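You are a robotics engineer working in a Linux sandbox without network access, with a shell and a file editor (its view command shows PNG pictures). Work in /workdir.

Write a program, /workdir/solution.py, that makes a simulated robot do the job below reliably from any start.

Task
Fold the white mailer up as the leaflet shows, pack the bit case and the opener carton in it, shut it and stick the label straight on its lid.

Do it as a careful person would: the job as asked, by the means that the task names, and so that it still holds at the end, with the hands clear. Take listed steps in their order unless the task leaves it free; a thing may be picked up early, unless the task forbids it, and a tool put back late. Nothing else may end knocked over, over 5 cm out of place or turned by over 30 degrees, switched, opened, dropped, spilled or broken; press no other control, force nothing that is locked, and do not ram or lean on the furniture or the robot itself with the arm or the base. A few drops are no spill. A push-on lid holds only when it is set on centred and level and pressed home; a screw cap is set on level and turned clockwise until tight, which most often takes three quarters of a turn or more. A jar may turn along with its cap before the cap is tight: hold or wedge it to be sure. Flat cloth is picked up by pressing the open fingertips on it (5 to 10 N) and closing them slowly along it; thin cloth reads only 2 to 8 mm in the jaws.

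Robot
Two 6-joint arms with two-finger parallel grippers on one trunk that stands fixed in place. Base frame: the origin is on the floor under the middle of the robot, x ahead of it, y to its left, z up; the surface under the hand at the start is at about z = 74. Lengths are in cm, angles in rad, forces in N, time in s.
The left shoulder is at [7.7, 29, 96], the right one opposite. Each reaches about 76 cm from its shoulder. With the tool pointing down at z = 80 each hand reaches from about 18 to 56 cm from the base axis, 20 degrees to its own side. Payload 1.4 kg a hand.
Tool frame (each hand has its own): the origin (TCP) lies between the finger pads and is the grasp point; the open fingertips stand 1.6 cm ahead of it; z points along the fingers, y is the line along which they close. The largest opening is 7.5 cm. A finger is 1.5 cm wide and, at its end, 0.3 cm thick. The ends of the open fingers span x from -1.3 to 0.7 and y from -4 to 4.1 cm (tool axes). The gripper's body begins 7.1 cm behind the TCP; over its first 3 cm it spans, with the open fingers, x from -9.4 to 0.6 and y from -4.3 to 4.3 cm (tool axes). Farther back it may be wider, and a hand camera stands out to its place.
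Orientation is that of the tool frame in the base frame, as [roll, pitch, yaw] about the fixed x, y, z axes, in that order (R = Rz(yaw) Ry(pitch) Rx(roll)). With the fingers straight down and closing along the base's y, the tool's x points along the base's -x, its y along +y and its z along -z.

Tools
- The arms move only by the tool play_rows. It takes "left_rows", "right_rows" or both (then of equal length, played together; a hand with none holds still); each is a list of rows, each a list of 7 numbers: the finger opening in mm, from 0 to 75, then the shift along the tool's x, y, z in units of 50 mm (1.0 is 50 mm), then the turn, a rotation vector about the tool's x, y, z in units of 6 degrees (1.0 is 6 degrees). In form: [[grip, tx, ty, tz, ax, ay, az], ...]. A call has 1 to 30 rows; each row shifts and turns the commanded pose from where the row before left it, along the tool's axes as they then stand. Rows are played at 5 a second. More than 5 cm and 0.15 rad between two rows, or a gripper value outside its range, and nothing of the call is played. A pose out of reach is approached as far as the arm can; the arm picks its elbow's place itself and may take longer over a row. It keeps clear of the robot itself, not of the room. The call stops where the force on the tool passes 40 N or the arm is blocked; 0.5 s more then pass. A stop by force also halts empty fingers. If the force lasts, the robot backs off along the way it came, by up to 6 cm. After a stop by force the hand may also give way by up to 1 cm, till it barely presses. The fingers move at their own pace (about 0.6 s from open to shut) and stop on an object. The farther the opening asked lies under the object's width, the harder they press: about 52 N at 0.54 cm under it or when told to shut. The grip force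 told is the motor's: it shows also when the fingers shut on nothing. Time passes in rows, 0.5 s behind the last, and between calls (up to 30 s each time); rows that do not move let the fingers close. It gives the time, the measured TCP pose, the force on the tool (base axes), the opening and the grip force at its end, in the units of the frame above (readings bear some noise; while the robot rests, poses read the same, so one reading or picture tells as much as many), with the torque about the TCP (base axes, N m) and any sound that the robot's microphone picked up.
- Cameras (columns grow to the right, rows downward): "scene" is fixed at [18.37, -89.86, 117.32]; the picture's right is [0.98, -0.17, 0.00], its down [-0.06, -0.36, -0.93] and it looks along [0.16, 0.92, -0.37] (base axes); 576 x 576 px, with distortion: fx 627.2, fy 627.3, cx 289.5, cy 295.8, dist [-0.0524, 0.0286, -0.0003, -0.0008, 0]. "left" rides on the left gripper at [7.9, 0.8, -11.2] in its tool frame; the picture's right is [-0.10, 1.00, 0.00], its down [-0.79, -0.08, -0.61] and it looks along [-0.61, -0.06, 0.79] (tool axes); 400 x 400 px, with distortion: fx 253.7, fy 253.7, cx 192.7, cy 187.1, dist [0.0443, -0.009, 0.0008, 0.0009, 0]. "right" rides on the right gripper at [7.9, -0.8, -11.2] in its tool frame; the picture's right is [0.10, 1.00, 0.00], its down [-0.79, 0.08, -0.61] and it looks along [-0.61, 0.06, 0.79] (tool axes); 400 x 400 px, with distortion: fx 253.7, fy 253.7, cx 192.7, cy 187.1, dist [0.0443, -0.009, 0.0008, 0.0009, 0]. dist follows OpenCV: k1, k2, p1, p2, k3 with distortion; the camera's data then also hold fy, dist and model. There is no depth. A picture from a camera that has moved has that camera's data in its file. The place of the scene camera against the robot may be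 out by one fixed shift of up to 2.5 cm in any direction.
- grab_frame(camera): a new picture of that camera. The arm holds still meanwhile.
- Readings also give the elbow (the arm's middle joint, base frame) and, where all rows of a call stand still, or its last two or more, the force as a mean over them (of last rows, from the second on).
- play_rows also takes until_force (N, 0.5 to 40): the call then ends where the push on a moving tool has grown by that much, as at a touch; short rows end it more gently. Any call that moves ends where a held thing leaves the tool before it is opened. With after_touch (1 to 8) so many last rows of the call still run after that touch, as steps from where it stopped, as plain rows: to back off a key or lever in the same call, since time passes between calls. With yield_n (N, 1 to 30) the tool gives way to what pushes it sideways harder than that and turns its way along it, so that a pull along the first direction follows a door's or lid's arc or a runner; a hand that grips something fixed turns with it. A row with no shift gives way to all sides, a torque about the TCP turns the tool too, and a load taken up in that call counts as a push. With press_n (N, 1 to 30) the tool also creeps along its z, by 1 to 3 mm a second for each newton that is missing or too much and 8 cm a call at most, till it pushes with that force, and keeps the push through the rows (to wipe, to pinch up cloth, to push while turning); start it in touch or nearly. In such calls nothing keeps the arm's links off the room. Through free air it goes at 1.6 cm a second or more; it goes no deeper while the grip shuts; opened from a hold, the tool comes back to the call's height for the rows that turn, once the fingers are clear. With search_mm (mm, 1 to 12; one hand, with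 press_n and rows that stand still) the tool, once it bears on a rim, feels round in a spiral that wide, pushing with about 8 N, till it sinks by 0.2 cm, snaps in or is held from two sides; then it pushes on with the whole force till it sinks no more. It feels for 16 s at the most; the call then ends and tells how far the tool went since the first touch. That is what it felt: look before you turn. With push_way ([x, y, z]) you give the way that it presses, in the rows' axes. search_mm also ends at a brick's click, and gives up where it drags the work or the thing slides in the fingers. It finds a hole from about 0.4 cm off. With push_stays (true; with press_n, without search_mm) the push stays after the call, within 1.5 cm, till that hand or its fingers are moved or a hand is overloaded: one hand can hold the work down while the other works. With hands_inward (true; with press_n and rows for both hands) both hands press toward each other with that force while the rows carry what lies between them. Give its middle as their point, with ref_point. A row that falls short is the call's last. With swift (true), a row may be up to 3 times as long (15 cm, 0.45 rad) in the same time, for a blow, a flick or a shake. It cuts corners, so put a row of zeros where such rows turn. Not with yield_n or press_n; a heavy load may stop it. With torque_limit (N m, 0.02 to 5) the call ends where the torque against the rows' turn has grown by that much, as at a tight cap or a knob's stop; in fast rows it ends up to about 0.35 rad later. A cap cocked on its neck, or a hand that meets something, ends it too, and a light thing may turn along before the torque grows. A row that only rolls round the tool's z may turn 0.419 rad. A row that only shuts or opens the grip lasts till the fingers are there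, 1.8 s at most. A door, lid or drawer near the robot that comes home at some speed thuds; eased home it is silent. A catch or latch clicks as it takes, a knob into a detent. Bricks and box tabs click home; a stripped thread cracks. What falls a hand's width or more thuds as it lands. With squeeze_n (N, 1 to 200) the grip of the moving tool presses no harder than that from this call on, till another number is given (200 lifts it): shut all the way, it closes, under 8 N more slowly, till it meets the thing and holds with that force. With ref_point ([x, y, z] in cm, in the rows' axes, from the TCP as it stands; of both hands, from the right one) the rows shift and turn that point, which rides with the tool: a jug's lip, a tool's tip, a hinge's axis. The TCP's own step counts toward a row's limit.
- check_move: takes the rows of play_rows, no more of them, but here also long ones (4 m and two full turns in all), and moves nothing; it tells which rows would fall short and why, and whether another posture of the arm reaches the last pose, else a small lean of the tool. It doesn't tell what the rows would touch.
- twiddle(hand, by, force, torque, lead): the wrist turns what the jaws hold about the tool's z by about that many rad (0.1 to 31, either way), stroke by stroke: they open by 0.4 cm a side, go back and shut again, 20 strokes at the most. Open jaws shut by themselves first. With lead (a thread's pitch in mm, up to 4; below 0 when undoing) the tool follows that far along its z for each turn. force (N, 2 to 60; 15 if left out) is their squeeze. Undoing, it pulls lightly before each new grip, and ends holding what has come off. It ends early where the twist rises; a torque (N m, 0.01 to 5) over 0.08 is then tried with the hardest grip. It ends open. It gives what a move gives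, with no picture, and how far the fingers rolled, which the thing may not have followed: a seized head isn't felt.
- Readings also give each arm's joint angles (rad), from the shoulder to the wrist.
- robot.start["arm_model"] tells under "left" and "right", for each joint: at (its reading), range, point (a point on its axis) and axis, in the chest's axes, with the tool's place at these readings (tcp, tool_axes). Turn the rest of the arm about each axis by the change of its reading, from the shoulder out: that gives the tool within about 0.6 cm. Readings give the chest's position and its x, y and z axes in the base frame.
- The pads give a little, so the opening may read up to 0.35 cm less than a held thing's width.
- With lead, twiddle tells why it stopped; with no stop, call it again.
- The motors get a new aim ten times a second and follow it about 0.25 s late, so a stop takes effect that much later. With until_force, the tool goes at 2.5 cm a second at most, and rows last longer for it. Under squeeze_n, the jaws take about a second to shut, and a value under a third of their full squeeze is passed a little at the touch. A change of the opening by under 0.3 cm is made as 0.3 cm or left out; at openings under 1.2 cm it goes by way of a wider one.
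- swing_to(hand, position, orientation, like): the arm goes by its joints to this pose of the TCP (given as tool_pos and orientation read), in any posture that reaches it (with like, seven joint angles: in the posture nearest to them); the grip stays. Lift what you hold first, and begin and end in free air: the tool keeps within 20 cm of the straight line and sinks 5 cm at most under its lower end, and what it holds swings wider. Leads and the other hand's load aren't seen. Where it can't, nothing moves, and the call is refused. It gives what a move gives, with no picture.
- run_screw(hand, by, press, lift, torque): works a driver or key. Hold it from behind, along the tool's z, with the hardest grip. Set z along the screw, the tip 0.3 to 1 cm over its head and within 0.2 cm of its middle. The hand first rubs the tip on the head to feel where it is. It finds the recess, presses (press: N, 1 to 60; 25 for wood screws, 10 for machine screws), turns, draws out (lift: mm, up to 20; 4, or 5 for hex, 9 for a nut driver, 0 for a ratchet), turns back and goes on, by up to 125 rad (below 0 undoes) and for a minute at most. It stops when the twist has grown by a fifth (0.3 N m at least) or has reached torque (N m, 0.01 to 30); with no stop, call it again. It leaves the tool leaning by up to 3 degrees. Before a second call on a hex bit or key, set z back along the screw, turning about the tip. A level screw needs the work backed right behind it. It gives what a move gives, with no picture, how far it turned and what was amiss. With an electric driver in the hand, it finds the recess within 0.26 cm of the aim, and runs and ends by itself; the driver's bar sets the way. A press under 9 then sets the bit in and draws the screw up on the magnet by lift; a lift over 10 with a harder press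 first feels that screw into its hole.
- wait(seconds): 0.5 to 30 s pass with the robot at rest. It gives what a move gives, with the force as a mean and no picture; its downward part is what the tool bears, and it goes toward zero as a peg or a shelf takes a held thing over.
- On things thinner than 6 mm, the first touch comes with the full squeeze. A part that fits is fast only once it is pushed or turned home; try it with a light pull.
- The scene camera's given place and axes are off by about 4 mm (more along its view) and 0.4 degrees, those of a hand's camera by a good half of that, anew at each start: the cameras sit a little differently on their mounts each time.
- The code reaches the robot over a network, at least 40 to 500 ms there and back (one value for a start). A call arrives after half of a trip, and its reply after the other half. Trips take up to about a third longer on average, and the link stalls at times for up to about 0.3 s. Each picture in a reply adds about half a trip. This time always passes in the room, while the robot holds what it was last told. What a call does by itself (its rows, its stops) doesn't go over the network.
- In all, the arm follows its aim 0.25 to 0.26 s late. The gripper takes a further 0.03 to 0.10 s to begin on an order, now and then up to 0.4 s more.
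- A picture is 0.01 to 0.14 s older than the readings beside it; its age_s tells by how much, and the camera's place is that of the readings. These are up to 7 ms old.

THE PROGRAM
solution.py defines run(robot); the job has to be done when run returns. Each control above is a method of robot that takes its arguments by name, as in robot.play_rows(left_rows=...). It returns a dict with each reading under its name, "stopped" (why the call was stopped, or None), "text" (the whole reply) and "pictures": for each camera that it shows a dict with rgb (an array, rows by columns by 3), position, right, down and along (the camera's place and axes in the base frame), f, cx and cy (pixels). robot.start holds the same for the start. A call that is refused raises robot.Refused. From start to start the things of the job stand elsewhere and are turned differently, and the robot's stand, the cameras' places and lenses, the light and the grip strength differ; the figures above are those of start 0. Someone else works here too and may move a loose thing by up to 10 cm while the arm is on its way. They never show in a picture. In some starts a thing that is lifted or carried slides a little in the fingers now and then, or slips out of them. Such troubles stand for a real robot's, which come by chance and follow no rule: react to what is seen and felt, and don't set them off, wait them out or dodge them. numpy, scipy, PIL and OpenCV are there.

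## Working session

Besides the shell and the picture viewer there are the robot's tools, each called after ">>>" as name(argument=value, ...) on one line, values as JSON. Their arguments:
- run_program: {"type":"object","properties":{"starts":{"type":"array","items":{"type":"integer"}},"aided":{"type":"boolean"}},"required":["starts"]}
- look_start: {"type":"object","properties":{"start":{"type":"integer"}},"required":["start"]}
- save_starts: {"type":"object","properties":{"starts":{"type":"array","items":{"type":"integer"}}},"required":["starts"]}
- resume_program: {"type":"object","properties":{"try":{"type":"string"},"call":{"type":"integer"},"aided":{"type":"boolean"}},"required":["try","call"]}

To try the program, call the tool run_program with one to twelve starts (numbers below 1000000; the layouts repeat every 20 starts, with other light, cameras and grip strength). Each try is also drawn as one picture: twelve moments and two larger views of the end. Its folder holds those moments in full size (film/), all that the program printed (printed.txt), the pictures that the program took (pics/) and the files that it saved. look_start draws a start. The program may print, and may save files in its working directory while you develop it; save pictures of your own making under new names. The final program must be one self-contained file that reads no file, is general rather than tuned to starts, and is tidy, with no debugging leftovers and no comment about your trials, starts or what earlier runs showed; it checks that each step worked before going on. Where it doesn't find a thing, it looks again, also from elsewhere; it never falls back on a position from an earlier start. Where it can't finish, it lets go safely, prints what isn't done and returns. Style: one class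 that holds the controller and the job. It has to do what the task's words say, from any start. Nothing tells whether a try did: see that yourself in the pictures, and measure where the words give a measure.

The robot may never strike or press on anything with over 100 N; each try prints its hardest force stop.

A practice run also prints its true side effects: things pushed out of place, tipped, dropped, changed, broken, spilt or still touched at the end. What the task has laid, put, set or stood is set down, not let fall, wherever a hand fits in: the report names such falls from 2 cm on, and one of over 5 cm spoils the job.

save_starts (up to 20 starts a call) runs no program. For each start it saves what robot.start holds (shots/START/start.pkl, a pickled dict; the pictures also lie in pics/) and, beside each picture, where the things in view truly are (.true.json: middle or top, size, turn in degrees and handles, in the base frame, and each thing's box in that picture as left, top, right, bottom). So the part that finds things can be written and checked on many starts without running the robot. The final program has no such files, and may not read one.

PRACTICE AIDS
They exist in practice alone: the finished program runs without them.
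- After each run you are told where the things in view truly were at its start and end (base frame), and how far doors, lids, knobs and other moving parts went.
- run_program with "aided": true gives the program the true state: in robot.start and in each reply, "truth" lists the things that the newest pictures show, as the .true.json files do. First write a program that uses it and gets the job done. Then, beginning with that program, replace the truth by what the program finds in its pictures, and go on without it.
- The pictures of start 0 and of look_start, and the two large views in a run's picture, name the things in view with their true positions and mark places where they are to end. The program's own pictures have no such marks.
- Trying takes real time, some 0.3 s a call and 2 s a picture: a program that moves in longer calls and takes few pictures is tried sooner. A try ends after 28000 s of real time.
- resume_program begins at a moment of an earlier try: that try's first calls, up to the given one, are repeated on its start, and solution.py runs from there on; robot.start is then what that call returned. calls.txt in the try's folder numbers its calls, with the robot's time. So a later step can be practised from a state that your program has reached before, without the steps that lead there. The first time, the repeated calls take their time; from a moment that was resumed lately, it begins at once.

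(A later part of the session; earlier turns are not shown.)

```bash
cd /workdir && cat src/2_vision.py
```

```text
# ---------------------------------------------------------------- pictures
# A shot is a picture's dict with the camera's place ('eye', 'axes') and maps of 'hue' and 'light'.

def project(shot, points):
    local = (points - shot['eye']) @ shot['axes']
    depth = np.maximum(local[..., 2], 1e-3)
    x, y = np.clip(local[..., 0] / depth, -2, 2), np.clip(local[..., 1] / depth, -2, 2)
    k1, k2, p1, p2, k3 = shot['dist']
    r2 = x * x + y * y
    radial = 1 + r2 * (k1 + r2 * (k2 + r2 * k3))
    return np.stack([shot['f'] * (x * radial + 2 * p1 * x * y + p2 * (r2 + 2 * x * x)) + shot['cx'],
                     shot['fy'] * (y * radial + 2 * p2 * x * y + p1 * (r2 + 2 * y * y)) + shot['cy']], -1)


def top_view(shot, image, xs, ys, height):
    """The image laid on a level plane; rows follow xs and columns ys. Unseen places are 0."""
    points = np.stack([*np.meshgrid(xs, ys, indexing='ij'), np.full((len(xs), len(ys)), TABLE + height)], -1)
    pixels = project(shot, points).astype(np.float32)
    return cv2.remap(image.astype(np.float32), pixels[..., 0], pixels[..., 1], cv2.INTER_LINEAR)


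def sample(image, pixels):
    return map_coordinates(image, [pixels[..., 1], pixels[..., 0]], order=1, cval=np.nan)


def shades(rgb):
    """Blueness and brightness, both logarithmic. Card is bluer than the table's wood."""
    smooth = cv2.GaussianBlur(rgb.astype(np.float32), (0, 0), 0.7) + 2
    return np.log(smooth[..., 2] / smooth[..., 0]), np.log(smooth.mean(2))


def wood_hue(shot, hue):
    """The hue of the table top, or None if too little of the table is in view."""
    xs, ys = np.arange(25, 60, 0.5), np.arange(-45, 45, 0.5)
    lit = top_view(shot, shot['light'], xs, ys, 0) > np.log(45)
    hues = top_view(shot, hue, xs, ys, 0)[lit]
    if len(hues) < 1000:
        return None
    return float(np.median(hues[hues < np.percentile(hues, 10) + 0.2]))


def card_votes(shot):
    """+1 where the picture shows card, -1 where it shows wood."""
    wood = (np.abs(shot['hue']) < 0.2) & (shot['light'] > -0.9)
    return ((shot['hue'] > 0.28) & (shot['light'] > -0.15)).astype(np.float32) - wood


def match_blank(shots, guess, span, turn):
    """The frame near the guess in which the flat blank best covers the card seen, and the cm² that agree."""
    cell, half = 0.4, 32
    offsets = np.arange(-half - span, half + span, cell)
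    votes = sum(top_view(shot, card_votes(shot), guess[0] + offsets, guess[1] + offsets, CARD) for shot in shots)
    best = (-np.inf, None)
    for yaw in guess[2] + np.arange(-turn, turn + 1, 2.0):
        blank = np.zeros((round(2 * half / cell),) * 2, np.uint8)
        for *_, outline in PANELS.values():
            corners = (outline @ rot_z(yaw)[:2, :2].T + half) / cell
            cv2.fillPoly(blank, [np.round(corners[:, ::-1] * 8).astype(np.int32)], 1, shift=3)
        template = 2 * blank.astype(np.float32) - cv2.dilate(blank, np.ones((11, 11), np.uint8))
        scores = cv2.matchTemplate(np.clip(votes, -1, 1), template, cv2.TM_CCORR) * cell ** 2
        row, column = np.unravel_index(scores.argmax(), scores.shape)
        if scores[row, column] > best[0]:
            best = scores[row, column], vec(guess[0] + row * cell - span, guess[1] + column * cell - span, yaw)
    return best[1], best[0]


# ---------------------------------------------------------------- fitting the mailer's edges to pictures
# A state gives the box frame ('x', 'y', 'yaw') and the angle of each panel that is folded.

def borders(outline):
    """Start, direction, length and outward normal of each side of a clockwise outline."""
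    sides = np.roll(outline, -1, 0) - outline
    lengths = np.linalg.norm(sides, axis=1)
    directions = sides / lengths[:, None]
    return outline, directions, lengths, directions[:, ::-1] * (-1, 1)


def inside(outline, points):
    starts, _, _, normals = borders(outline)
    return (points @ normals.T <= (starts * normals).sum(1)).all(1)


def rim_samples():
    """Points along the panels' borders in the flat blank: place, outward normal, panel, cut edge or crease."""
    rows = []
    for index, (*_, outline) in enumerate(PANELS.values()):
        for start, direction, length, normal in zip(*borders(outline)):
            count = int(length / 0.55) if length > 1 else 0
            rows += [(*(start + direction * length * (i + 0.5) / count), *normal, index) for i in range(count)]
    rows = np.array([row for row in rows if row[0] > -11.5 or abs(row[1]) > 1.4])
    beyond = rows[:, :2] + 0.1 * rows[:, 2:4]
    cut = ~np.any([inside(outline, beyond) for *_, outline in PANELS.values()], axis=0)
    return (np.c_[rows[:, :2], np.full(len(rows), CARD / 2)], np.c_[rows[:, 2:4], np.zeros(len(rows))],
            rows[:, 4].astype(int), cut)


RIM_POINTS, RIM_NORMALS, RIM_PANEL, RIM_CUT = rim_samples()


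def frame_of(state):
    return vec(state['x'], state['y'], state['yaw'])


def placed_panels(state):
    """Turns and shifts from the flat blank to the base frame, in the order of PANELS."""
    turn, poses = rot_z(state['yaw']), panel_poses(state).values()
    return np.array([turn @ pose[0] for pose in poses]), to_base(frame_of(state), [pose[1] for pose in poses])


def first_card(placed, eye, points):
    """How far along the line from the eye to each point the first panel is met (1 at the point)."""
    nearest = np.full(len(points), np.inf)
    for (*_, outline), turn, shift in zip(PANELS.values(), *placed):
        start, rays = (eye - shift) @ turn, (points - eye) @ turn
        part = (CARD / 2 - start[2]) / np.where(np.abs(rays[:, 2]) < 1e-9, 1e-9, rays[:, 2])
        met = (part > 0) & inside(outline, start[:2] + part[:, None] * rays[:, :2])
        nearest = np.where(met, np.minimum(nearest, part), nearest)
    return nearest


def visible_rim(state, shot):
    """The rim samples where the shot should show card ending: points, outward normals and panels."""
    placed = turns, shifts = placed_panels(state)
    turn = turns[RIM_PANEL]
    middles = np.einsum('nij,nj->ni', turn, RIM_POINTS) + shifts[RIM_PANEL]
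    normals = np.einsum('nij,nj->ni', turn, RIM_NORMALS)
    sights = shot['eye'] - middles
    distances = np.linalg.norm(sights, axis=1)
    sights /= distances[:, None]
    facing = (turn[:, :, 2] * sights).sum(1)
    points = middles + turn[:, :, 2] * np.sign(facing)[:, None] * CARD / 2
    across = normals - sights * (normals * sights).sum(1)[:, None]
    across /= np.linalg.norm(across, axis=1)[:, None]
    unhidden = first_card(placed, shot['eye'], points - 0.1 * across) > 1 - 0.15 / distances
    outermost = np.isinf(first_card(placed, shot['eye'], points + 0.4 * across))
    edge_shows = RIM_CUT & ((normals * sights).sum(1) * CARD * shot['f'] / distances > 0.8)
    keep = unhidden & (outermost | edge_shows) & (np.abs(facing) > 0.12)
    return points[keep], normals[keep], np.cross(turn[:, :, 2], normals)[keep], RIM_PANEL[keep]


def image_normals(shot, points, normals, tangents):
    """Pixels of the points, and the unit vectors that lead straight out over the edge in the picture."""
    pixels = project(shot, points)
    along = project(shot, points + 0.05 * tangents) - pixels
    out = along[:, ::-1] * (1, -1) / np.maximum(np.linalg.norm(along, axis=1), 1e-9)[:, None]
    return pixels, out * np.sign(((project(shot, points + 0.05 * normals) - pixels) * out).sum(1))[:, None]


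def find_edges(shot, pixels, out, reach):
    """How far out from each pixel card ends, within reach; NaN where no such edge is seen."""
    offsets = np.arange(-reach - 2, reach + 2.1, 0.25)
    along = out[:, ::-1] * (1, -1)
    lines = pixels[:, None, None] + offsets[:, None, None] * out[:, None, None] \
        + vec(-1, 0, 1)[:, None] * along[:, None, None]
    hue, light = sample(shot['hue'], lines).mean(2), sample(shot['light'], lines).mean(2)
    white = hue + 0.5 * light
    drop = white[:, 4:-12] - white[:, 12:-4]
    card = (hue[:, :-16] > 0.2) & (light[:, :-16] > -0.5)
    ends = (hue[:, :-16] - np.minimum(hue[:, 12:-4], hue[:, 16:]) > 0.1) & (light[:, 16:] > -1.2)
    peaks = (drop >= np.roll(drop, 1, 1)) & (drop > np.roll(drop, -1, 1)) & (drop > 0.1)
    peaks[:, [0, -1]] = False
    merit = np.where(card & ends & peaks, np.minimum(drop, 0.3) * (1 - 0.5 * np.abs(offsets[8:-8]) / reach), 0)
    return np.where(merit.max(1) > 0, offsets[8:-8][merit.argmax(1)], np.nan)


def levers(state, names, points, panels):
    """How each point moves per unit of each named value of the state."""
    turns, shifts = placed_panels(state)
    order = list(PANELS)
    moves = []
    for name in names:
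        if name in ('x', 'y'):
            moves.append(np.tile(EX if name == 'x' else EY, (len(points), 1)))
        elif name == 'yaw':
            moves.append(np.radians(np.cross(EZ, points - to_base(frame_of(state), ORIGIN))))
        else:
            index, (_, point, direction, _) = order.index(name), PANELS[name]
            carried = np.isin(panels, [order.index(panel) for panel in borne_by(name)])
            crease = turns[index] @ point + shifts[index]
            moves.append(np.radians(np.cross(turns[index] @ direction, points - crease)) * carried[:, None])
    return np.reshape(moves, (len(names), len(points), 3))


def borne_by(name):
    return [name] + [panel for child in PANELS if PANELS[child][0] == name for panel in borne_by(child)]


def fit_edges(shots, state, prior, spreads, camera_spread, reaches):
    """Adjust the values named in spreads, and the shots' cameras, till the mailer's rim lies on the edges seen.

    Returns the state, its covariance (the named values, then shift and turn of each camera)
    and, for each sample that found an edge, how many pixels it is left off by.
    """
    state, names = dict(state), list(spreads)
    sigma = np.r_[[spreads[name] for name in names], np.tile(np.repeat(camera_spread, 3), len(shots))]
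    moved = np.r_[[state[name] - prior[name] for name in names], np.zeros(6 * len(shots))]
    for reach in reaches:
        slopes, misses = [], []
        for number, shot in enumerate(shots):
            points, normals, tangents, panels = visible_rim(state, shot)
            pixels, out = image_normals(shot, points, normals, tangents)
            miss = find_edges(shot, pixels, out, reach)
            found = np.isfinite(miss)
            points, pixels, out = points[found], pixels[found], out[found]
            gradient = np.stack([((project(shot, points + 0.01 * axis) - pixels) * out).sum(1) / 0.01
                                 for axis in np.eye(3)], 1)
            block, first = np.zeros((len(points), len(sigma))), len(names) + 6 * number
            block[:, :len(names)] = (levers(state, names, points, panels[found]) * gradient).sum(2).T
            block[:, first:first + 6] = np.c_[-gradient, np.cross(gradient, points - shot['eye'])]
            slopes.append(block)
            misses.append(miss[found])
        slopes, misses, step = np.vstack(slopes), np.concatenate(misses), np.zeros(len(sigma))
        for _ in range(5):
            weights = 1 / (1 + ((misses - slopes @ step) / max(0.6, reach / 4)) ** 2)
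            normal = slopes.T @ (slopes * weights[:, None]) + np.diag(sigma ** -2)
            step = np.linalg.solve(normal, slopes.T @ (weights * misses) - moved / sigma ** 2)
        moved += step
        for name, change in zip(names, step):
            state[name] += change
        for shot, change in zip(shots, step[len(names):].reshape(-1, 6)):
            shot['eye'], shot['axes'] = shot['eye'] + change[:3], rotation(change[3:]) @ shot['axes']
    return state, np.linalg.inv(normal), misses - slopes @ step


def flat_state(frame):
    return dict(dict.fromkeys(PANELS, 0.0), x=frame[0], y=frame[1], yaw=frame[2])


def locate_camera(shot, guess):
    """The camera's place and axes in the flat blank's frame, and their covariance; None if the fit is poor."""
    frame, _ = match_blank([shot], guess, 12, 12)
    shot = dict(shot, eye=to_frame(frame, shot['eye']) + TABLE * EZ, axes=rot_z(-frame[2]) @ shot['axes'])
    state = flat_state(ORIGIN)
    _, covariance, misses = fit_edges([shot], state, state, {}, (3, 0.15), (12, 8, 5, 3, 2, 2))
    if (np.abs(misses) < 0.7).sum() < max(40, 0.7 * len(misses)):
        return None
    return shot['eye'] - TABLE * EZ, shot['axes'], covariance


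# ---------------------------------------------------------------- calibration

SCENE_SPREAD = np.r_[[1.5] * 3, [0.01] * 3]
POSE_SCATTER = np.diag(np.r_[[0.07] * 3, [0.003] * 3] ** 2)


def camera_pose(mount, errors):
    """Place and axes of a camera, from its mount as read with a picture and the errors of what carries it."""
    if mount['camera'] == 'scene':
        return mount['eye'] + errors[:3], rotation(errors[3:]) @ mount['axes']
    tcp, axes = true_pose(mount['camera'], mount['joints'], mount['torques'], errors)
    return tcp + axes @ (mount['eye'] + errors[6:9]), axes @ rotation(errors[9:12]) @ mount['axes']


def calibrate(sightings, errors, frames):
    """The errors of the arms and cameras, and the blank's frames, that best explain the sightings.

    A sighting is (mount, index of the frame, result of locate_camera). Also returns each one's misfit.
    """
    spreads = {LEFT: ERROR_SPREAD, RIGHT: ERROR_SPREAD, 'scene': SCENE_SPREAD}
    sigma = np.concatenate(list(spreads.values()))
    cuts = np.cumsum([len(spread) for spread in spreads.values()])
    whiteners = [np.linalg.inv(np.linalg.cholesky(seen[2] + POSE_SCATTER)) for *_, seen in sightings]

    def unpack(x):
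        return dict(zip(spreads, np.split(x[:cuts[-1]] * sigma, cuts))), x[cuts[-1]:].reshape(-1, 3)

    def misfits(x):
        errors, frames = unpack(x)
        rows = []
        for (mount, index, seen), whitener in zip(sightings, whiteners):
            eye, axes = camera_pose(mount, errors[mount['camera']])
            turn = rotation_vector(rot_z(-frames[index][2]) @ axes @ seen[1].T)
            rows.append(whitener @ np.r_[to_frame(frames[index], eye) - seen[0], turn])
        return np.array(rows)

    x = np.r_[np.concatenate([errors[camera] for camera in spreads]) / sigma, np.ravel(frames)]
    pull = np.diag(np.r_[np.ones(cuts[-1]), np.full(3 * len(frames), 1e-3)])
    centre = np.r_[np.zeros(cuts[-1]), np.ravel(frames)]
    for _ in range(3):
        start, base = x, misfits(x)
        slopes = np.stack([(misfits(x + 1e-3 * unit) - base) / 1e-3 for unit in np.eye(len(x))], -1)
        weights = np.ones(len(base))
        for _ in range(10):
            weighted = (slopes * weights[:, None, None]).reshape(-1, len(x)).T
            x = start - np.linalg.solve(weighted @ slopes.reshape(-1, len(x)) + pull,
                                        weighted @ base.ravel() + pull @ (start - centre))
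            misfit = np.linalg.norm(base + slopes @ (x - start), axis=1)
            weights = 1 / (1 + (misfit / 5) ** 2) ** 2
    return *unpack(x), misfit
```

```bash
cd /workdir && cat src/3_control.py
```

```text
# ---------------------------------------------------------------- the job

# Left-hand poses (point, yaw, pitch, roll) from which the flat blank is seen; the right hand mirrors them.
WIDE_STATIONS = [((0, 14, 16), -20, 10, 0), ((4, 18, 14), -70, 20, 0), ((4, 14, 14), 10, 10, -35),
                 ((8, 16, 14), -60, 20, -35)]
CLOSE_STATIONS = WIDE_STATIONS
LOOKOUT = ((-1, 21, 15), -70, 25, 0)
PARKED = ((-3, 36, 18), -60, 30, 0)

# Where the mailer stands for the front and back walls and the left side, for the right side, and afterwards.
FIRST_PLACE, SECOND_PLACE, LAST_PLACE = vec(39, 3, 8), vec(38, 15, 0), vec(36, 0, 0)

# Size and grip force of what is packed, in the order of packing.
ITEMS = {'bit case': (vec(10, 4.8, 1.9), 20), 'opener carton': (vec(12.8, 4.2, 1.8), 10)}
LABEL_LENGTH, LABEL_WIDTH, LABEL_HEIGHT, LABEL_GRIP = 8.0, 5.8, 7.5, 1.5
LID_TOP = WALL + CARD / 2


class MailerJob:
    def __init__(self, robot):
        self.robot = robot
        self.reading = robot.start
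        self.errors = {LEFT: np.zeros(24), RIGHT: np.zeros(24), 'scene': np.zeros(6)}
        self.sightings, self.blank_frames = [], []
        self.wood_hues = {camera: [] for camera in self.errors}
        self.box = ORIGIN.copy()
        self.folds = dict.fromkeys(PANELS, 0.0)
        self.grips = {hand: 10 * self.opening(hand) for hand in HANDS}
        self.commanded, self.aims = {}, {}
        for hand in HANDS:
            self.rest(hand)

    # ------------------------------------------------------------ controller

    @staticmethod
    def expect(condition, complaint):
        if not condition:
            raise RuntimeError(complaint)

    def opening(self, hand):
        return self.reading[f'{hand}_opening']

    def read_pose(self, hand):
        return (vec(*self.reading[f'{hand}_tool_pos']),
                Rotation.from_euler('xyz', self.reading[f'{hand}_orientation']).as_matrix())

    def corrected(self, hand, tcp, axes):
        q = inverse(hand, tcp, axes)[0]
        return true_pose(hand, q, gravity_torques(hand, q), self.errors[hand])

    def tip(self, hand, frame=None):
        """The way at which the hand is, in the given frame or the box frame."""
        frame = self.box if frame is None else frame
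        tcp, axes = self.corrected(hand, *self.read_pose(hand))
        return to_frame(frame, tcp + axes @ TIP), rot_z(-frame[2]) @ axes

    def aim(self, hand, frame=None):
        """The way to which the hand was last sent, without its force."""
        frame = self.box if frame is None else frame
        return to_frame(frame, self.aims[hand][0]), rot_z(-frame[2]) @ self.aims[hand][1]

    def rest(self, hand):
        """Take the place where the hand is as the start of its next move."""
        self.commanded[hand] = self.read_pose(hand)
        self.aims[hand] = way_to_base(ORIGIN, self.tip(hand, ORIGIN))

    def command_for(self, hand, tip, axes, force):
        """The pose to ask for so that the soft, misreading arm stands at the tip pose and exerts the force."""
        goal = tip - axes @ TIP
        tcp, turn = goal, axes
        for _ in range(3):
            got = self.corrected(hand, tcp, turn)
            tcp, turn = tcp + goal - got[0], axes @ got[1].T @ turn
        if not force.any():
            return tcp, turn
        q = inverse(hand, tcp, turn)[0]
        _, _, points, directions = forward(hand, q)
        torques = np.cross(directions, tcp + turn @ TIP - points) @ force / 100
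        return forward(hand, q + torques / JOINT_STIFFNESS)[:2]

    def slack(self, hand, ways, frame):
        """How far (rad) the joints stay from their limits at these ways."""
        return min(inverse(hand, *self.command_for(hand, *way_to_base(frame, way)))[1] for way in ways)

    def rows_to(self, poses):
        """Rows for each hand that lead from its commanded pose to the given one."""
        gaps = np.array([gap(self.commanded[hand], pose) for hand, pose in poses.items()])
        count = int((gaps / (4.9, 0.147)).max()) + 1
        rows = {hand: [] for hand in poses}
        for hand, pose in poses.items():
            first = last = self.commanded[hand]
            for i in range(count):
                now = blend(first, pose, (i + 1) / count)
                shift, turn = (now[0] - last[0]) @ last[1], rotation_vector(last[1].T @ now[1])
                rows[hand].append(np.r_[self.grips[hand], shift / 5, np.degrees(turn) / 6].tolist())
                last = now
            self.commanded[hand] = pose
        return rows

    def play(self, path, **options):
        """Play a list of {hand: pose}. Returns why it stopped early, or None."""
        parts = [self.rows_to(poses) for poses in path]
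        rows = {hand: [row for part in parts for row in part[hand]] for hand in path[0]}
        for first in range(0, max(map(len, rows.values())), 30):
            self.reading = self.robot.play_rows(
                **{f'{hand}_rows': rows[hand][first:first + 30] for hand in rows}, **options)
            stop = self.reading['stopped'] or ('out of reach' if 'out of reach' in self.reading['text'] else None)
            if stop:
                for hand in rows:
                    self.rest(hand)
                return str(stop)
        return None

    def move(self, routes, grip=None, step=2.5, free=False, frame=None, **options):
        """Take the hands through their ways together; a shorter route waits at its end.

        After a move through free air, part of the lag that is left is made up in the next move.
        """
        frame = self.box if frame is None else frame
        path, legs = [], []
        for leg in range(max(map(len, routes.values()))):
            goals = {hand: way_to_base(frame, ways[min(leg, len(ways) - 1)]) for hand, ways in routes.items()}
            count = 1
            for hand, goal in goals.items():
                distance, turn = gap(self.aims[hand], goal)
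                load = np.linalg.norm(goal[2] - self.aims[hand][2])
                count = max(count, *np.ceil([distance / step, (turn + 0.012 * load) / 0.12, load / 5]).astype(int))
            path += [{hand: self.command_for(hand, *blend(self.aims[hand], goal, (i + 1) / count))
                      for hand, goal in goals.items()} for i in range(count)]
            self.aims.update(goals)
        if grip is not None:
            self.grips.update(dict.fromkeys(routes, float(np.clip(grip, 0, 75))))
        stop = self.play(path, **options)
        if stop and 'held thing' in stop:
            return self.move({hand: ways[-1:] for hand, ways in routes.items()}, grip, step, free, frame, **options)
        self.expect(not stop, f'a move was stopped ({stop})')
        if free:
            for hand in routes:
                self.commanded[hand] = blend(self.commanded[hand], self.read_pose(hand), 0.6)

    def go(self, hand, *ways, **options):
        self.move({hand: ways}, **options)

    def both(self, route, **options):
        self.move({hand: route(hand) for hand in HANDS}, **options)

    def swing(self, hand, way, frame=None):
        """Ways from the hand's aim to the given way that are straight in joint space and do not dip."""
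        frame = self.box if frame is None else frame
        ends = self.aims[hand], way_to_base(frame, way)
        q = [inverse(hand, end[0] - end[1] @ TIP, end[1])[0] for end in ends]
        ways = []
        for part in (0.25, 0.5, 0.75):
            tcp, axes = forward(hand, q[0] + part * (q[1] - q[0]))[:2]
            tip = tcp + axes @ TIP
            tip[2] = max(tip[2], min(ends[0][0][2], ends[1][0][2]))
            ways.append((to_frame(frame, tip), rot_z(-frame[2]) @ axes))
        return ways + [way]

    def fly(self, hand, *ways, frame=None, **options):
        """A free move to the first way by the joints, and on through the others."""
        self.go(hand, *self.swing(hand, ways[0], frame), *ways[1:], frame=frame, **{'step': 4, 'free': True, **options})

    def set_grip(self, grip, *hands, **options):
        self.grips.update(dict.fromkeys(hands, float(np.clip(grip, 0, 75))))
        self.play([{hand: self.commanded[hand] for hand in hands}], **options)

    def holds(self, hand, least=0.12, most=0.45):
        return self.grips[hand] == 0 and least <= self.opening(hand) <= most

    def pinch(self, hand, what, least=0.12, most=0.45, **options):
        self.set_grip(0, hand, **options)
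        self.expect(self.holds(hand, least, most), f'the {hand} hand missed {what}')

    def press(self, routes, force, **options):
        """Come down on the last way of each route, feel the height there and bear on it."""
        self.move({hand: [*ways[:-1], shifted(ways[-1], z=1.5)] for hand, ways in routes.items()},
                  free=True, **options)
        self.move({hand: [shifted(ways[-1], z=-0.4)] for hand, ways in routes.items()}, step=0.7)
        felt = {hand: shifted(ways[-1], z=self.tip(hand)[0][2] - ways[-1][0][2]) for hand, ways in routes.items()}
        self.move({hand: [pushing(way, force)] for hand, way in felt.items()})
        return felt

    def wait(self, seconds):
        self.reading = self.robot.wait(seconds=seconds)

    # ------------------------------------------------------------ seeing

    def develop(self, camera, picture):
        """The shot for a picture taken at the present readings."""
        left, _, right = np.linalg.svd(np.c_[picture['right'], picture['down'], picture['along']])
        mount = {'camera': camera, 'eye': vec(*picture['position']), 'axes': left @ right}
        if camera in HANDS:
            tcp, axes = self.read_pose(camera)
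            q = inverse(camera, tcp, axes)[0]
            mount.update(eye=(mount['eye'] - tcp) @ axes, axes=axes.T @ mount['axes'],
                         joints=q, torques=gravity_torques(camera, q))
        shot = {'fy': picture['f'], 'dist': np.zeros(5), **picture, 'mount': mount}
        shot['eye'], shot['axes'] = camera_pose(mount, self.errors[camera])
        hue, shot['light'] = shades(picture['rgb'])
        hues, wood = self.wood_hues[camera], wood_hue(shot, hue)
        if wood is not None and len(hues) < 9:
            hues.append(wood)
        shot['hue'] = hue - (np.median(hues) if hues else -0.4)
        table = (np.abs(shot['hue']) < 0.12) & (shot['light'] > np.log(35))
        shot['light'] -= np.median(shot['light'][table]) if table.sum() > 500 else np.log(110)
        return shot

    def shoot(self, camera):
        return self.develop(camera, self.robot.grab_frame(camera=camera)['pictures'][camera])

    def withdraw(self, *hands, to=LOOKOUT, via=()):
        """Open the hands and take them to where their cameras overlook the mailer."""
        self.move({hand: self.swing(hand, sided(hand, *to)) for hand in hands}, grip=75, step=4, free=True)

    def look(self, spreads=None, cameras=(LEFT, RIGHT, 'scene')):
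        """Bring the box frame, and the folds named in spreads, up to date."""
        raise NotImplementedError

    def find_blank(self, shots=None):
        """Search the whole table for the flat blank, if need be from several places."""
        for stand in (None, ((26, 22, 22), -25, 5, 0), ((30, 34, 18), -60, 20, 0), ((34, 12, 24), 0, -5, 0)):
            if stand:
                self.both(lambda hand: self.swing(hand, sided(hand, *stand), ORIGIN),
                          grip=75, step=4, free=True, frame=ORIGIN)
            if stand or not shots:
                shots = [self.shoot(camera) for camera in self.errors]
            frame, area = match_blank(shots, vec(35, -5, 0), 28, 60)
            if area > 800:
                self.box = frame
                return
        self.expect(False, 'the flat mailer was not found')

    def survey(self, stations):
        """Look at the flat blank from the stations and calibrate arms and cameras on it."""
        index = len(self.blank_frames)
        frame = vec(np.clip(self.box[0], 30, 36), np.clip(self.box[1], -8, 8), 0)
        sightings = []
        for number, station in enumerate(stations):
            self.both(lambda hand: self.swing(hand, sided(hand, *station), frame),
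                      grip=75, step=4, free=True, frame=frame)
            for camera in (self.errors if number == 1 else HANDS):
                shot = self.shoot(camera)
                seen = locate_camera(shot, self.box)
                if seen:
                    sightings.append((shot['mount'], index, seen))
        errors, frames, misfits = calibrate(self.sightings + sightings, self.errors, self.blank_frames + [self.box])
        for hand in HANDS:
            good = sum(mount['camera'] == hand and misfit < 7
                       for (mount, *_), misfit in zip(sightings, misfits[len(self.sightings):]))
            self.expect(good >= 0.7 * len(stations), 'the pictures of the flat mailer do not agree')
        self.sightings += sightings
        self.errors, self.blank_frames, self.box = errors, list(frames), frames[-1].copy()
        for hand in HANDS:
            self.aims[hand] = way_to_base(ORIGIN, self.tip(hand, ORIGIN))

    def find_item(self, name):
        raise NotImplementedError

    def find_label(self):
        raise NotImplementedError
```

```bash
cd /workdir && cat src/4_steps.py
```

```text
    # ------------------------------------------------------------ making room

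    def item_grasp(self, item, target, keep_turn=False):
        """Tool axes, in the item's frame, and the target frame that leave the left arm most room to move."""
        choices = []
        for end, target_end, pitch in itertools.product((0, 180), (0, 180), (15, 30, 0, -12, 42)):
            axes, there = tool(end, pitch), target + vec(0, 0, target_end)
            room = min(self.slack(LEFT, [(z * EZ, axes) for z in (0.6, 9)], frame) for frame in (item, there))
            choices.append((min(room, 0.2) - abs(pitch - 15) / 600 + room / 50, axes, there))
        return max(choices, key=lambda choice: choice[0])[1:]

    def pick(self, name, item, axes):
        size, squeeze = ITEMS[name]
        self.fly(LEFT, (8 * EZ, axes), (4 * EZ, axes), grip=75, frame=item)
        self.go(LEFT, (0.7 * EZ, axes), step=1, frame=item)
        self.pinch(LEFT, f'the {name}', size[1] - 0.5, size[1] + 0.3, squeeze_n=squeeze)

    def set_down(self, name, axes, frame, level):
        size = ITEMS[name][0]
        self.go(LEFT, ((level + 0.55) * EZ, axes), step=1.2, frame=frame)
        self.expect(self.holds(LEFT, size[1] - 0.5, size[1] + 0.3), f'the {name} slipped from the fingers')
        self.set_grip(10 * self.opening(LEFT) + 10, LEFT, squeeze_n=200)
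        self.go(LEFT, (10 * EZ, axes), free=True, frame=frame)

    def clear_table(self):
        """Set the things to be packed aside if they lie where the mailer will be folded."""
        def corners(name, frame):
            return to_base(frame, ITEMS[name][0] * list(itertools.product((-.5, 0, .5), (-.5, .5), (0,))))[:, :2]

        places = {name: self.find_item(name) for name in ITEMS}
        for name, other in itertools.permutations(ITEMS):
            if corners(name, places[name])[:, 1].min() > 29:
                continue
            taken = np.vstack([corners(other, places[other]), to_base(self.box, RIM_POINTS)[:, :2]])
            spots = [vec(x, y, 0) for x in (37, 41, 45, 49, 53) for y in (34, 38, 42)]
            spot = max(spots, key=lambda spot: min(np.linalg.norm(
                corners(name, spot)[:, None] - taken, axis=2).min(), 6) - 0.03 * np.abs(spot - (41, 34, 0)).sum())
            axes, spot = self.item_grasp(places[name], spot)
            self.pick(name, places[name], axes)
            self.go(LEFT, (3.7 * EZ, axes), frame=places[name])
            self.go(LEFT, *self.swing(LEFT, (3.7 * EZ, axes), spot), frame=spot)
            self.set_down(name, axes, spot, 0)
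            places[name] = spot

    def slide(self, target, height, reach):
        """Slide the mailer to the target frame with both hands' fingertips on it."""
        start = self.box.copy()

        def touch(hand):
            return sided(hand, (0, reach, height + 0.2), -20, 20, 0)

        felt = self.press({hand: self.swing(hand, shifted(touch(hand), z=6)) + [touch(hand)] for hand in HANDS},
                          8, grip=0, step=4)
        frames = [start + (target - start) * (part, part, part ** 2) for part in np.linspace(0.2, 1, 5)]

        def dragged(hand):
            ways = [way_to_base(frame, pushing(felt[hand], 8)) for frame in frames]
            return [(way[0] - TABLE * EZ, *way[1:]) for way in ways]

        self.both(dragged, step=1.5, frame=ORIGIN)
        self.box = target.copy()
        self.both(lambda hand: [felt[hand], shifted(felt[hand], z=5)], free=True)

    # ------------------------------------------------------------ front and back walls

    def lift_wing(self):
        """Crease the left wing so that it stands clear of the table and a finger fits under it."""
        axes = tool(14, 25, -8)

        def finger(y, z):
            way = by_finger((vec(17.5, y, z), axes), np.sign(axes[1, 1]), 45)
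            return way[0] + 0.6 * axes[:, 0] * np.sign(axes[2, 0]), axes

        self.fly(LEFT, finger(14.1, 8), finger(14.1, 1.2), grip=45)
        hold = vec(15.5, 2, 0.6), tool(20, 26, 34)
        self.press({RIGHT: self.swing(RIGHT, shifted(hold, -1.5, -2, 7)) + [hold]}, 18, grip=0, step=4)
        self.go(LEFT, finger(14.1, -0.7), step=0.5)
        level = self.tip(LEFT)[0][2] - finger(14.1, 0)[0][2] + 0.12
        self.go(LEFT, finger(14.1, level), finger(11.9, level), step=0.5)
        self.go(LEFT, *[finger(8.15 + 3.75 * cos(angle), level + 5.03 * sin(angle))
                        for angle in (1.5, 3, 4.5, 6, *np.linspace(8, 50, 7))], step=1.2)
        self.go(LEFT, shifted(self.aim(LEFT), y=4.1, z=1.5))
        self.go(RIGHT, hold, shifted(hold, x=-2, z=5), free=True)
        self.folds['left wing'] = 14

    def raise_lid(self):
        """Slip a finger under the creased wing, swing lid and back wall upright and pinch the lid."""
        def under(x, y, z):
            return by_finger((vec(x, y, z), tool(22, 0, -68)), 1, 75)

        self.go(LEFT, (vec(17, 15, 8), self.aim(LEFT)[1]), under(15.5, 16, 5), under(15.5, 15, 1.5),
                grip=75, free=True)
        hold = vec(-3, -5, 0.65), tool(60, 40)
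        self.press({RIGHT: [shifted(hold, z=5.5), hold]}, 22, grip=50)
        self.go(LEFT, under(15.5, 15, 0.3), under(17, 10.3, 0.3), step=0.7)
        self.go(LEFT, *[lid_lift(angle) for angle in (*np.linspace(6, 66, 11), 75, 85, 96)], step=2)
        for grip in (50, 25, 0):
            self.go(LEFT, lid_lift(96, grip), grip=grip)
        self.expect(self.holds(LEFT), 'the left hand missed the lid')
        self.go(LEFT, lid_pinch(98, 98, 7))
        self.go(RIGHT, shifted(hold, z=1), shifted(hold, -2, -6, 7.5), free=True)
        self.folds.update({'back': 91, 'lid': 8, 'left wing': 6})

    def fold_back_wall(self):
        """Overbend the back wall so that it stays upright, and bend the lid back out of the way."""
        self.box = FIRST_PLACE.copy()
        self.move({LEFT: [lid_pinch(98, 98, 2)], RIGHT: self.swing(RIGHT, sided(RIGHT, *PARKED))[-1:]}, step=1.5)
        self.withdraw(RIGHT)
        self.look({'back': 6, 'lid': 6})
        self.go(LEFT, *[lid_pinch(angle, angle, 7) for angle in np.linspace(100, 137, 9)], step=1.5)
        self.folds.update(back=136, lid=2)
        self.look({'back': 6, 'lid': 6})
        clear = vec(3, -14, 14), back_push(0)[1]
        self.fly(RIGHT, clear, back_push(136, off=4), grip=0, step=2.5)
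        self.go(RIGHT, back_push(136), back_push(141, 12), step=1)
        self.move({LEFT: [lid_pinch(149, 137), lid_pinch(157, 135)], RIGHT: [back_push(149, 20), back_push(157, 28)]},
                  step=0.5)
        self.wait(2)
        self.go(LEFT, *[lid_pinch(154, lid) for lid in (127, 117, 107)], step=1)
        self.wait(4)
        self.go(LEFT, lid_pinch(154, 127))
        self.move({LEFT: [lid_pinch(147, 121, 3), lid_pinch(139, 115, 7)],
                   RIGHT: [back_push(149, 14), back_push(141, 8)]}, step=0.5)
        self.go(RIGHT, back_push(138, off=4), clear, free=True)
        self.go(LEFT, *[lid_pinch(angle, angle - 24, 4) for angle in np.linspace(134, 96, 8)], step=2)
        self.go(LEFT, lid_pinch(96, 72), grip=50)
        self.folds.update({'back': 95, 'lid': -30, 'left back ear': -40})
        self.withdraw(RIGHT)
        self.look({'back': 8, 'lid': 8})

    def fold_front_wall(self):
        """Lift the blank by its lid to get a finger under the front wall, then overbend that wall."""
        back = self.folds['back']
        lid = back + self.folds['lid'] + 5

        def held(lift):
            return shifted(lid_pinch(back, lid), z=lift)

        def wall(angle, force=0, radius=3.3):
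            return front_pinch(angle, force, radius, pitch=26, y=-5)

        def scoop(x, z):
            return vec(x, -5, z) + 3.75 * slope(46), wall(44)[1]

        self.go(LEFT, held(0))
        self.pinch(LEFT, 'the lid')
        self.fly(RIGHT, (vec(-9, -9, 12), wall(70)[1]), scoop(-12.4, 3), scoop(-12.4, 0.9), grip=75, step=2.5)
        self.go(LEFT, held(3), held(6.8), step=1.5)
        self.go(RIGHT, scoop(-9.3, 0.9), step=1)
        self.go(LEFT, held(0.8), step=1.2)
        for grip in (50, 25, 0):
            self.go(RIGHT, blend(wall(44)[:2], scoop(-9.3, 0.9), grip / 75), grip=grip)
        self.expect(self.holds(RIGHT), 'the right hand missed the front wall')
        self.go(LEFT, held(0.3), grip=45)
        self.go(RIGHT, wall(50, 6), *[wall(angle, 10) for angle in (60, 75, 90)], step=1.5)
        self.go(LEFT, shifted(held(0), y=9, z=3), free=True)
        self.folds['front'] = 87
        self.withdraw(LEFT)
        self.look({'front': 5, 'back': 5, 'lid': 5})
        hold = vec(2.6, 5.5, 0.65), tool(-90, 32, 8)
        self.fly(LEFT, shifted(hold, -2.6, 9.5, 9.5), shifted(hold, z=2.5), grip=0, step=2.5)
        self.press({LEFT: [hold]}, 23)
        self.go(RIGHT, wall(88, radius=3.8))
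        self.set_grip(20, RIGHT)
        self.go(RIGHT, wall(72, radius=4.5), wall(60, radius=8), free=True)
        self.go(RIGHT, front_push(30, radius=7.5), front_push(30), grip=0, free=True)
        self.go(RIGHT, *[front_push(angle) for angle in np.linspace(50, 138, 9)],
                front_push(146, 14), front_push(156, 27), step=1.5)
        self.wait(6)
        self.go(RIGHT, *[front_push(angle) for angle in np.linspace(142, 72, 8)])
        self.folds.update({'front': 93, 'left front ear': -38})
        self.go(RIGHT, front_pinch(75, radius=8.5), front_pinch(92, radius=8.5), free=True)
        self.set_grip(35, RIGHT)
        self.go(RIGHT, front_pinch(92), step=1.5)
        self.pinch(RIGHT, 'the front wall')
        self.go(RIGHT, front_pinch(92, 10))
        self.go(LEFT, shifted(hold, z=1), shifted(hold, -1.6, 0.5, 8.5), shifted(hold, -2, 10, 12), free=True)
        self.go(RIGHT, front_pinch(92, 15))

    # ------------------------------------------------------------ side walls

    def fold_ears(self, hand):
        """Overbend the two ears on this hand's side, so that they stay turned in."""
        def back(angle, turned=None):
            turned = angle if turned is None else turned
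            axes = sided(hand, ORIGIN, np.interp(turned, [-50, 30, 100], [0, 12, 35]),
                         np.interp(turned, [-50, 100], [5, -8]), -58)[1]
            return ear_point(hand, 'back', angle, 83), axes

        def front(angle, turned=None):
            roll = np.interp(angle if turned is None else turned, [110, 150], [0, -15])
            return ear_point(hand, 'front', angle, 90), sided(hand, ORIGIN, -75, 50, roll)[1]

        side = SIDE[hand]
        self.fly(hand, *[sided(hand, point, 0, 5, -58) for point in ((9, 20, 9), (11, 15, 2.4), (10.8, 11.6, 2.2))],
                 grip=0, step=2.5)
        self.go(hand, *[back(angle) for angle in np.linspace(-30, 158, 11)], step=1.2)
        self.wait(4)
        self.go(hand, *[back(angle, 100) for angle in (130, 105, 80, 60)], shifted(back(60, 100), y=4 * side, z=3),
                step=1.5, free=True)
        self.go(hand, sided(hand, (-3, 20, 11), -30, 30, -25), shifted(front(-58), -2, 4 * side, 3),
                shifted(front(-58), x=-1), free=True)
        self.go(hand, *[front(angle) for angle in np.linspace(-40, 158, 11)], step=1.2)
        self.wait(4)
        self.go(hand, *[front(angle, 0) for angle in (130, 105, 80, 60)], shifted(front(60), y=4 * side, z=4),
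                step=1.5, free=True)
        self.folds.update({f'{hand} front ear': 85, f'{hand} back ear': 87})

    def raise_flap(self, hand):
        """The other hand lifts the box for a moment, so that a finger gets under the long side flap."""
        holder = OTHER[hand]
        if holder == RIGHT:
            up = front_pinch(80, 6), front_pinch(62), shifted(front_pinch(62), z=3.5)
            down = front_pinch(64), front_pinch(90, 15)
        else:
            up, down = (side_pinch(LEFT), side_pinch(LEFT, 6.5)), (side_pinch(LEFT), side_pinch(LEFT, force=15))
        self.fly(hand, flap_push(hand, 24, 9, 0, -30), flap_push(hand, 25, 3, 0, -50), flap_push(hand, 24.5, 1, 0, -50),
                 grip=0, step=2.5)
        self.go(holder, *up)
        self.go(hand, flap_push(hand, 20.3, 0.9, 0, -50), step=1)
        self.go(holder, *down, step=1)
        self.go(hand, flap_push(hand, 19.8, 1.8, 0, -48), step=1.2)
        self.folds.update({f'{hand} outer': 6, f'{hand} top': 6, f'{hand} inner': 5})
        self.look({f'{hand} {name}': 6 for name in ('outer', 'top', 'inner')})
        self.go(hand, *[flap_push(hand, *place) for place in (
            (19, 3, 5, -42), (17.8, 4.8, 18, -36), (15.8, 6.8, 30, -30), (13, 8.7, 33, -25))], step=1.2)

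    def roll_flap(self, hand):
        """Roll the flap over the ears into a double wall and press its tabs into the floor's slots."""
        self.go(hand, flap_push(hand, 12, 9, 33, -20, 65, x=-1), grip=65, step=1.2)
        self.go(hand, *[flap_push(hand, y, z, 33, roll, 65, x=-1) for y, z, roll in (
            (10, 9.7, -15), (7.5, 9.7, -20), (5.3, 8.6, -22), (4, 7, -22))], step=1.2)
        for inner, outer in (((4, 5.8), (9.8, 4.3)), ((4.6, 4.2), (9.7, 3.7)), ((5.2, 3.2), (9.8, 3.3)),
                             ((6, 2.4), (9.8, 2.8)), ((6.8, 2.3), (9.8, 2.6))):
            way, grip = astride(hand, inner, outer)
            self.go(hand, way, grip=grip, step=0.5)
        self.go(hand, side_pinch(hand, 2.4, y=8.6, roll=5), grip=0)
        self.go(hand, side_pinch(hand, 2.4, y=8.8), side_pinch(hand, 2.4, roll=-4), side_pinch(hand, 2.4), step=0.1)
        self.set_grip(0, hand, squeeze_n=14)
        self.go(hand, side_pinch(hand, 1.4, force=14), step=0.3)
        self.go(hand, side_pinch(hand, 2.4), grip=35, squeeze_n=200)
        self.go(hand, side_pinch(hand, 10.5), free=True)
        self.folds.update({f'{hand} {name}': angle for name, angle in (
            ('outer', 90), ('top', 81), ('inner', 98), ('front ear', 89), ('back ear', 89))})

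    def fold_side(self, hand):
        self.withdraw(hand)
        self.look({'back': 5, 'lid': 5})
        self.fold_ears(hand)
        self.withdraw(hand)
        self.look({f'{hand} front ear': 10, f'{hand} back ear': 10})
        self.raise_flap(hand)
        self.roll_flap(hand)
        self.withdraw(hand)
        self.look({f'{hand} outer': 10, 'back': 5, 'lid': 5})

    def take_by_side(self):
        self.fly(LEFT, side_pinch(LEFT, 11), side_pinch(LEFT, 8), grip=35)
        self.go(LEFT, side_pinch(LEFT))
        self.pinch(LEFT, 'the side wall', 0.6, 1.3)

    def shift_box(self, target):
        """The left hand, holding the side wall, takes the box to the target frame and holds it down."""
        self.go(LEFT, side_pinch(LEFT, 3.6))
        self.box = target.copy()
        self.go(LEFT, side_pinch(LEFT, 3.6), side_pinch(LEFT), side_pinch(LEFT, force=12), step=2)

    def change_holder(self):
        self.take_by_side()
        self.go(RIGHT, front_pinch(90), grip=30)
        self.go(RIGHT, front_pinch(90, radius=9), (vec(-8, -16, 14), tool(45, 20)), free=True)
        self.shift_box(SECOND_PLACE)

    # ------------------------------------------------------------ tuck flap, packing, wings, shutting

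    def lid_angles(self):
        return self.folds['back'], self.folds['back'] + self.folds['lid']

    def crease_tuck(self):
        self.withdraw(RIGHT, to=PARKED)
        self.fly(RIGHT, sided(RIGHT, *PARKED), frame=LAST_PLACE)
        self.shift_box(LAST_PLACE)
        self.withdraw(RIGHT)
        self.look({'lid': 6, 'tuck': 8})
        back, lid = self.lid_angles()
        self.fly(RIGHT, tuck_pinch(back, lid, 32, 4, -16), tuck_pinch(back, lid, 32, y=-11), grip=75, step=2.5)
        self.go(RIGHT, tuck_pinch(back, lid, 32), step=1.5)
        self.pinch(RIGHT, 'the tuck flap')
        self.go(RIGHT, *[tuck_pinch(back, lid + (47 - lid) * part, 32 + 78 * part) for part in np.linspace(0.1, 1, 10)])
        self.wait(3)
        self.go(RIGHT, *[tuck_pinch(back, 47 + (lid - 47) * part, 110 - 48 * part) for part in np.linspace(0.2, 1, 5)])
        self.set_grip(30, RIGHT)
        self.go(RIGHT, tuck_pinch(back, lid, 62, 5, -12), free=True)
        self.folds['tuck'] = 58
        self.withdraw(RIGHT)
        self.go(LEFT, side_pinch(LEFT))
        self.set_grip(35, LEFT)
        self.go(LEFT, side_pinch(LEFT, 11), free=True)

    def pack(self, name, level):
        self.withdraw(LEFT)
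        self.look({'lid': 6, 'tuck': 8})
        item = self.find_item(name)
        self.withdraw(RIGHT, to=PARKED)
        inside_box = vec(*to_base(self.box, 0.3 * EX)[:2], self.box[2] - 90)
        axes, inside_box = self.item_grasp(item, inside_box)
        self.pick(name, item, axes)
        self.go(LEFT, (10.5 * EZ, axes), frame=item)
        over = to_frame(inside_box, to_base(self.box, (0, 12, 10.5)))
        self.go(LEFT, *self.swing(LEFT, (over, axes), inside_box), (10 * EZ, axes), step=3, frame=inside_box)
        self.set_down(name, axes, inside_box, level)

    def crease_wings(self):
        """Pinch both wings and twist each in turn, while the other hand steadies the lid."""
        back, lid = self.lid_angles()

        def wing(hand, angle, **offsets):
            return wing_pinch(hand, back, lid, angle, **offsets)

        self.both(lambda hand: self.swing(hand, shifted(wing(hand, 28, aside=9), z=2)) + [wing(hand, 28, aside=5)],
                  grip=75)
        self.both(lambda hand: [wing(hand, 28), wing(hand, 35)], step=1.2)
        self.set_grip(0, LEFT, RIGHT)
        self.expect(self.holds(LEFT) and self.holds(RIGHT), 'a hand missed its wing')
        self.move({LEFT: [wing(LEFT, angle) for angle in np.linspace(45, 120, 9)], RIGHT: [wing(RIGHT, 40)]})
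        self.wait(3)
        self.move({LEFT: [wing(LEFT, angle) for angle in np.linspace(110, 45, 8)],
                   RIGHT: [wing(RIGHT, angle) for angle in np.linspace(40, 120, 9)]})
        self.wait(3)
        self.move({LEFT: [wing(LEFT, angle) for angle in np.linspace(50, 65, 6)],
                   RIGHT: [wing(RIGHT, angle) for angle in np.linspace(110, 65, 6)]})
        self.set_grip(30, LEFT, RIGHT)
        self.both(lambda hand: [wing(hand, 65, depth=8), wing(hand, 50, depth=10)], free=True)
        self.folds.update({'left wing': 62, 'right wing': 62})

    def flatten_wings(self):
        """Clamp both wings against the lid, so that they stay at a right angle, and crease the lid forwards."""
        back, lid = self.lid_angles()

        def clamp(places, grip=None, **options):
            ways = {hand: [wing_clamp(hand, back, *place, grip) for place in places] for hand in HANDS}
            self.both(lambda hand: [way for way, _ in ways[hand]], grip=ways[LEFT][-1][1], **options)

        clamp([(lid, 13.5, 3.5)], 55)
        clamp([(lid, 8.5, 3.5), (lid, 6.1, 3.3)], 55, step=1)
        for y, over in ((5.6, 2.8), (5, 2), (4.6, 1.3)):
            clamp([(lid, y, over)], step=0.5)
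        for first, last in ((lid + 8, 85), (93, 110), (115, 135)):
            clamp([(angle, 4.6, 1.3) for angle in np.linspace(first, last, 4)])
        self.wait(4)
        clamp([(130, 5.8, 2.8), (120, 8, 3.2), (120, 14, 3.2)], 40, step=1.2)
        self.folds.update({'lid': 12, 'left wing': 95, 'right wing': 95})

    def shut(self):
        """Lower the lid with the left hand while the right steers the tuck flap in behind the front wall."""
        back, lid = 87, self.lid_angles()[1]
        tuck = self.folds['tuck']
        start = tuck_push(back, lid, tuck, 1.2)
        self.move({LEFT: self.swing(LEFT, (vec(10, 12, 14), tool(-90, 45))) + [lid_push(back, lid, off=2.5)],
                   RIGHT: self.swing(RIGHT, shifted(start, y=-14, z=1)) + [shifted(start, y=-4, z=2)]},
                  grip=0, free=True)
        self.go(RIGHT, shifted(start, z=0.7),
                *[tuck_push(back, angle, tuck + 0.35 * (angle - lid), 1.2) for angle in np.linspace(lid, 126, 5)], step=1)
        self.go(LEFT, lid_push(back, 122, off=2), lid_push(back, 122), lid_push(back, 128), step=0.8)
        self.move({LEFT: [lid_push(back, angle) for angle in (132, 136, 140)],
                   RIGHT: [tuck_push(back, angle, tuck + 8, 1.2) for angle in (130, 132, 134)]}, step=0.8)
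        self.go(RIGHT, tuck_push(back, 136, tuck - 12, 2.5), tuck_push(back, 140, tuck - 10),
                *[tuck_push(back, 140, angle) for angle in np.linspace(tuck, 106, 6)], step=0.7)
        for angle, bend in ((146, 106), (151, 106), (156, 104), (160, 102)):
            self.move({LEFT: [lid_push(back, angle)], RIGHT: [tuck_push(back, angle, bend)]}, step=0.5)
        self.go(RIGHT, shifted(self.aim(RIGHT), x=-1.5, z=0.3), (vec(-8, -8, 12), self.aim(RIGHT)[1]), step=1)
        self.go(LEFT, *[lid_push(back, angle) for angle in (167, 174, 180)], lid_push(back, 180, 15), step=0.5)
        self.wait(6)
        self.go(LEFT, *[lid_push(back, angle) for angle in (180, 170, 160, 130)], step=0.7)
        self.folds.update({'back': 89, 'lid': 92, 'tuck': 88, 'left wing': 90, 'right wing': 90})

    # ------------------------------------------------------------ the label

    def label_way(self, axes, height):
        """The grip on the label's near end, this high over the lid, with the far end lying in its place."""
        free_length = LABEL_LENGTH - LABEL_GRIP
        x = LABEL_LENGTH / 2 - np.sqrt(free_length ** 2 - min(height, 4) ** 2)
        return vec(x, -1.75, LID_TOP + height), axes

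    def label_grasp(self, label):
        """The tool axes, in the label's frame, that leave the right arm most room both to peel and to lay it."""
        def room(choice):
            axes, grip = label_axes(*choice), vec(LABEL_GRIP - LABEL_LENGTH / 2, 0, LABEL_HEIGHT)
            peel = [(grip + offset, axes) for offset in ((-4, 0, 0.8), ORIGIN, (1, 0, 8))]
            lay = [self.label_way(axes, 7), self.label_way(axes, 0.7), shifted(self.label_way(axes, 2), x=-3)]
            return min(self.slack(RIGHT, peel, label), self.slack(RIGHT, lay, self.box), 0.2) - choice[0] / 500

        return label_axes(*max(itertools.product(range(25, 61, 5), range(10, 56, 5)), key=room))

    def peel_label(self, label, axes):
        grip = vec(LABEL_GRIP - LABEL_LENGTH / 2, 0, LABEL_HEIGHT), axes
        self.fly(RIGHT, shifted(grip, x=-4, z=8), shifted(grip, x=-4, z=0.8), grip=30, frame=label)
        self.go(RIGHT, shifted(grip, x=-2, z=0.3), grip, step=0.8, frame=label)
        self.set_grip(0, RIGHT)
        self.go(RIGHT, *[shifted(grip, x=x, z=z) for x, z in ((0, 1), (0.3, 2.5), (0.8, 4.5), (1, 7), (0, 9))],
                step=0.6, frame=label)

    def stick_label(self, axes):
        """Lay the label down from its far end, hold that end, let go and rub the label flat."""
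        def rub(x, y=-1.75, z=0, force=0):
            return pushing((vec(x, y, LID_TOP + 0.4 + z), tool(-90, 40)), force)

        self.fly(RIGHT, self.label_way(axes, 8), step=2.5)
        self.go(RIGHT, *[self.label_way(axes, height) for height in (4.2, 3.4, 2.4, 1.4, 0.7)], step=0.5)
        self.fly(LEFT, rub(3, 8, 5), rub(2.8, z=2), grip=0)
        self.go(LEFT, rub(2.8), rub(2.8, force=6), step=0.6)
        release = self.label_way(axes, 1.2)
        self.go(RIGHT, release, grip=12)
        self.go(RIGHT, shifted(release, x=-3, z=0.6), step=0.5)
        self.go(RIGHT, shifted(release, x=-3, y=-5, z=5), free=True)
        self.withdraw(RIGHT)
        for y in (-1.75, 0, -3.5):
            self.go(LEFT, rub(2.8, y, z=0.6), rub(2.8, y), rub(2.8, y, force=6), rub(-3.3, y, force=6),
                    rub(-3.3, y), rub(-3.3, y, z=0.8), step=1)
        self.go(LEFT, rub(-3, z=3), rub(0, 10, 8), free=True)

    # ------------------------------------------------------------ the whole job

    def prepare(self):
        self.find_blank([self.develop(camera, picture) for camera, picture in self.robot.start['pictures'].items()])
        self.start_x = self.box[0]
        self.survey(WIDE_STATIONS)

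    def centre(self):
        self.slide(vec(np.clip(self.start_x - 1.5, 28, 36), 0, 0), CARD, 9)
        self.withdraw(LEFT, RIGHT)
        self.look()

    def close_survey(self):
        self.survey(CLOSE_STATIONS)

    def wings(self):
        self.withdraw(LEFT, RIGHT)
        self.look({'lid': 6, 'tuck': 8, 'left wing': 8, 'right wing': 8})
        self.crease_wings()
        self.look({'lid': 6})
        self.flatten_wings()

    def shut_box(self):
        self.withdraw(LEFT, RIGHT)
        self.look({'lid': 10, 'tuck': 8, 'left wing': 8, 'right wing': 8})
        self.shut()

    def label(self):
        self.withdraw(LEFT, RIGHT)
        self.look({'lid': 8})
        label = self.find_label()
        axes = self.label_grasp(label)
        self.peel_label(label, axes)
        self.stick_label(axes)
        self.withdraw(LEFT)

    def stages(self):
        return [
            ('prepare', self.prepare), ('clear', self.clear_table), ('centre', self.centre),
            ('survey', self.close_survey), ('wing', self.lift_wing), ('lid', self.raise_lid),
            ('back', self.fold_back_wall), ('front', self.fold_front_wall),
            ('left', lambda: self.fold_side(LEFT)), ('swap', self.change_holder),
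            ('right', lambda: self.fold_side(RIGHT)), ('tuck', self.crease_tuck),
            ('case', lambda: self.pack('bit case', CARD)), ('carton', lambda: self.pack('opener carton', CARD + 1.9)),
            ('wings', self.wings), ('shut', self.shut_box), ('label', self.label)]


def run(robot):
    for _, stage in MailerJob(robot).stages():
        stage()
```

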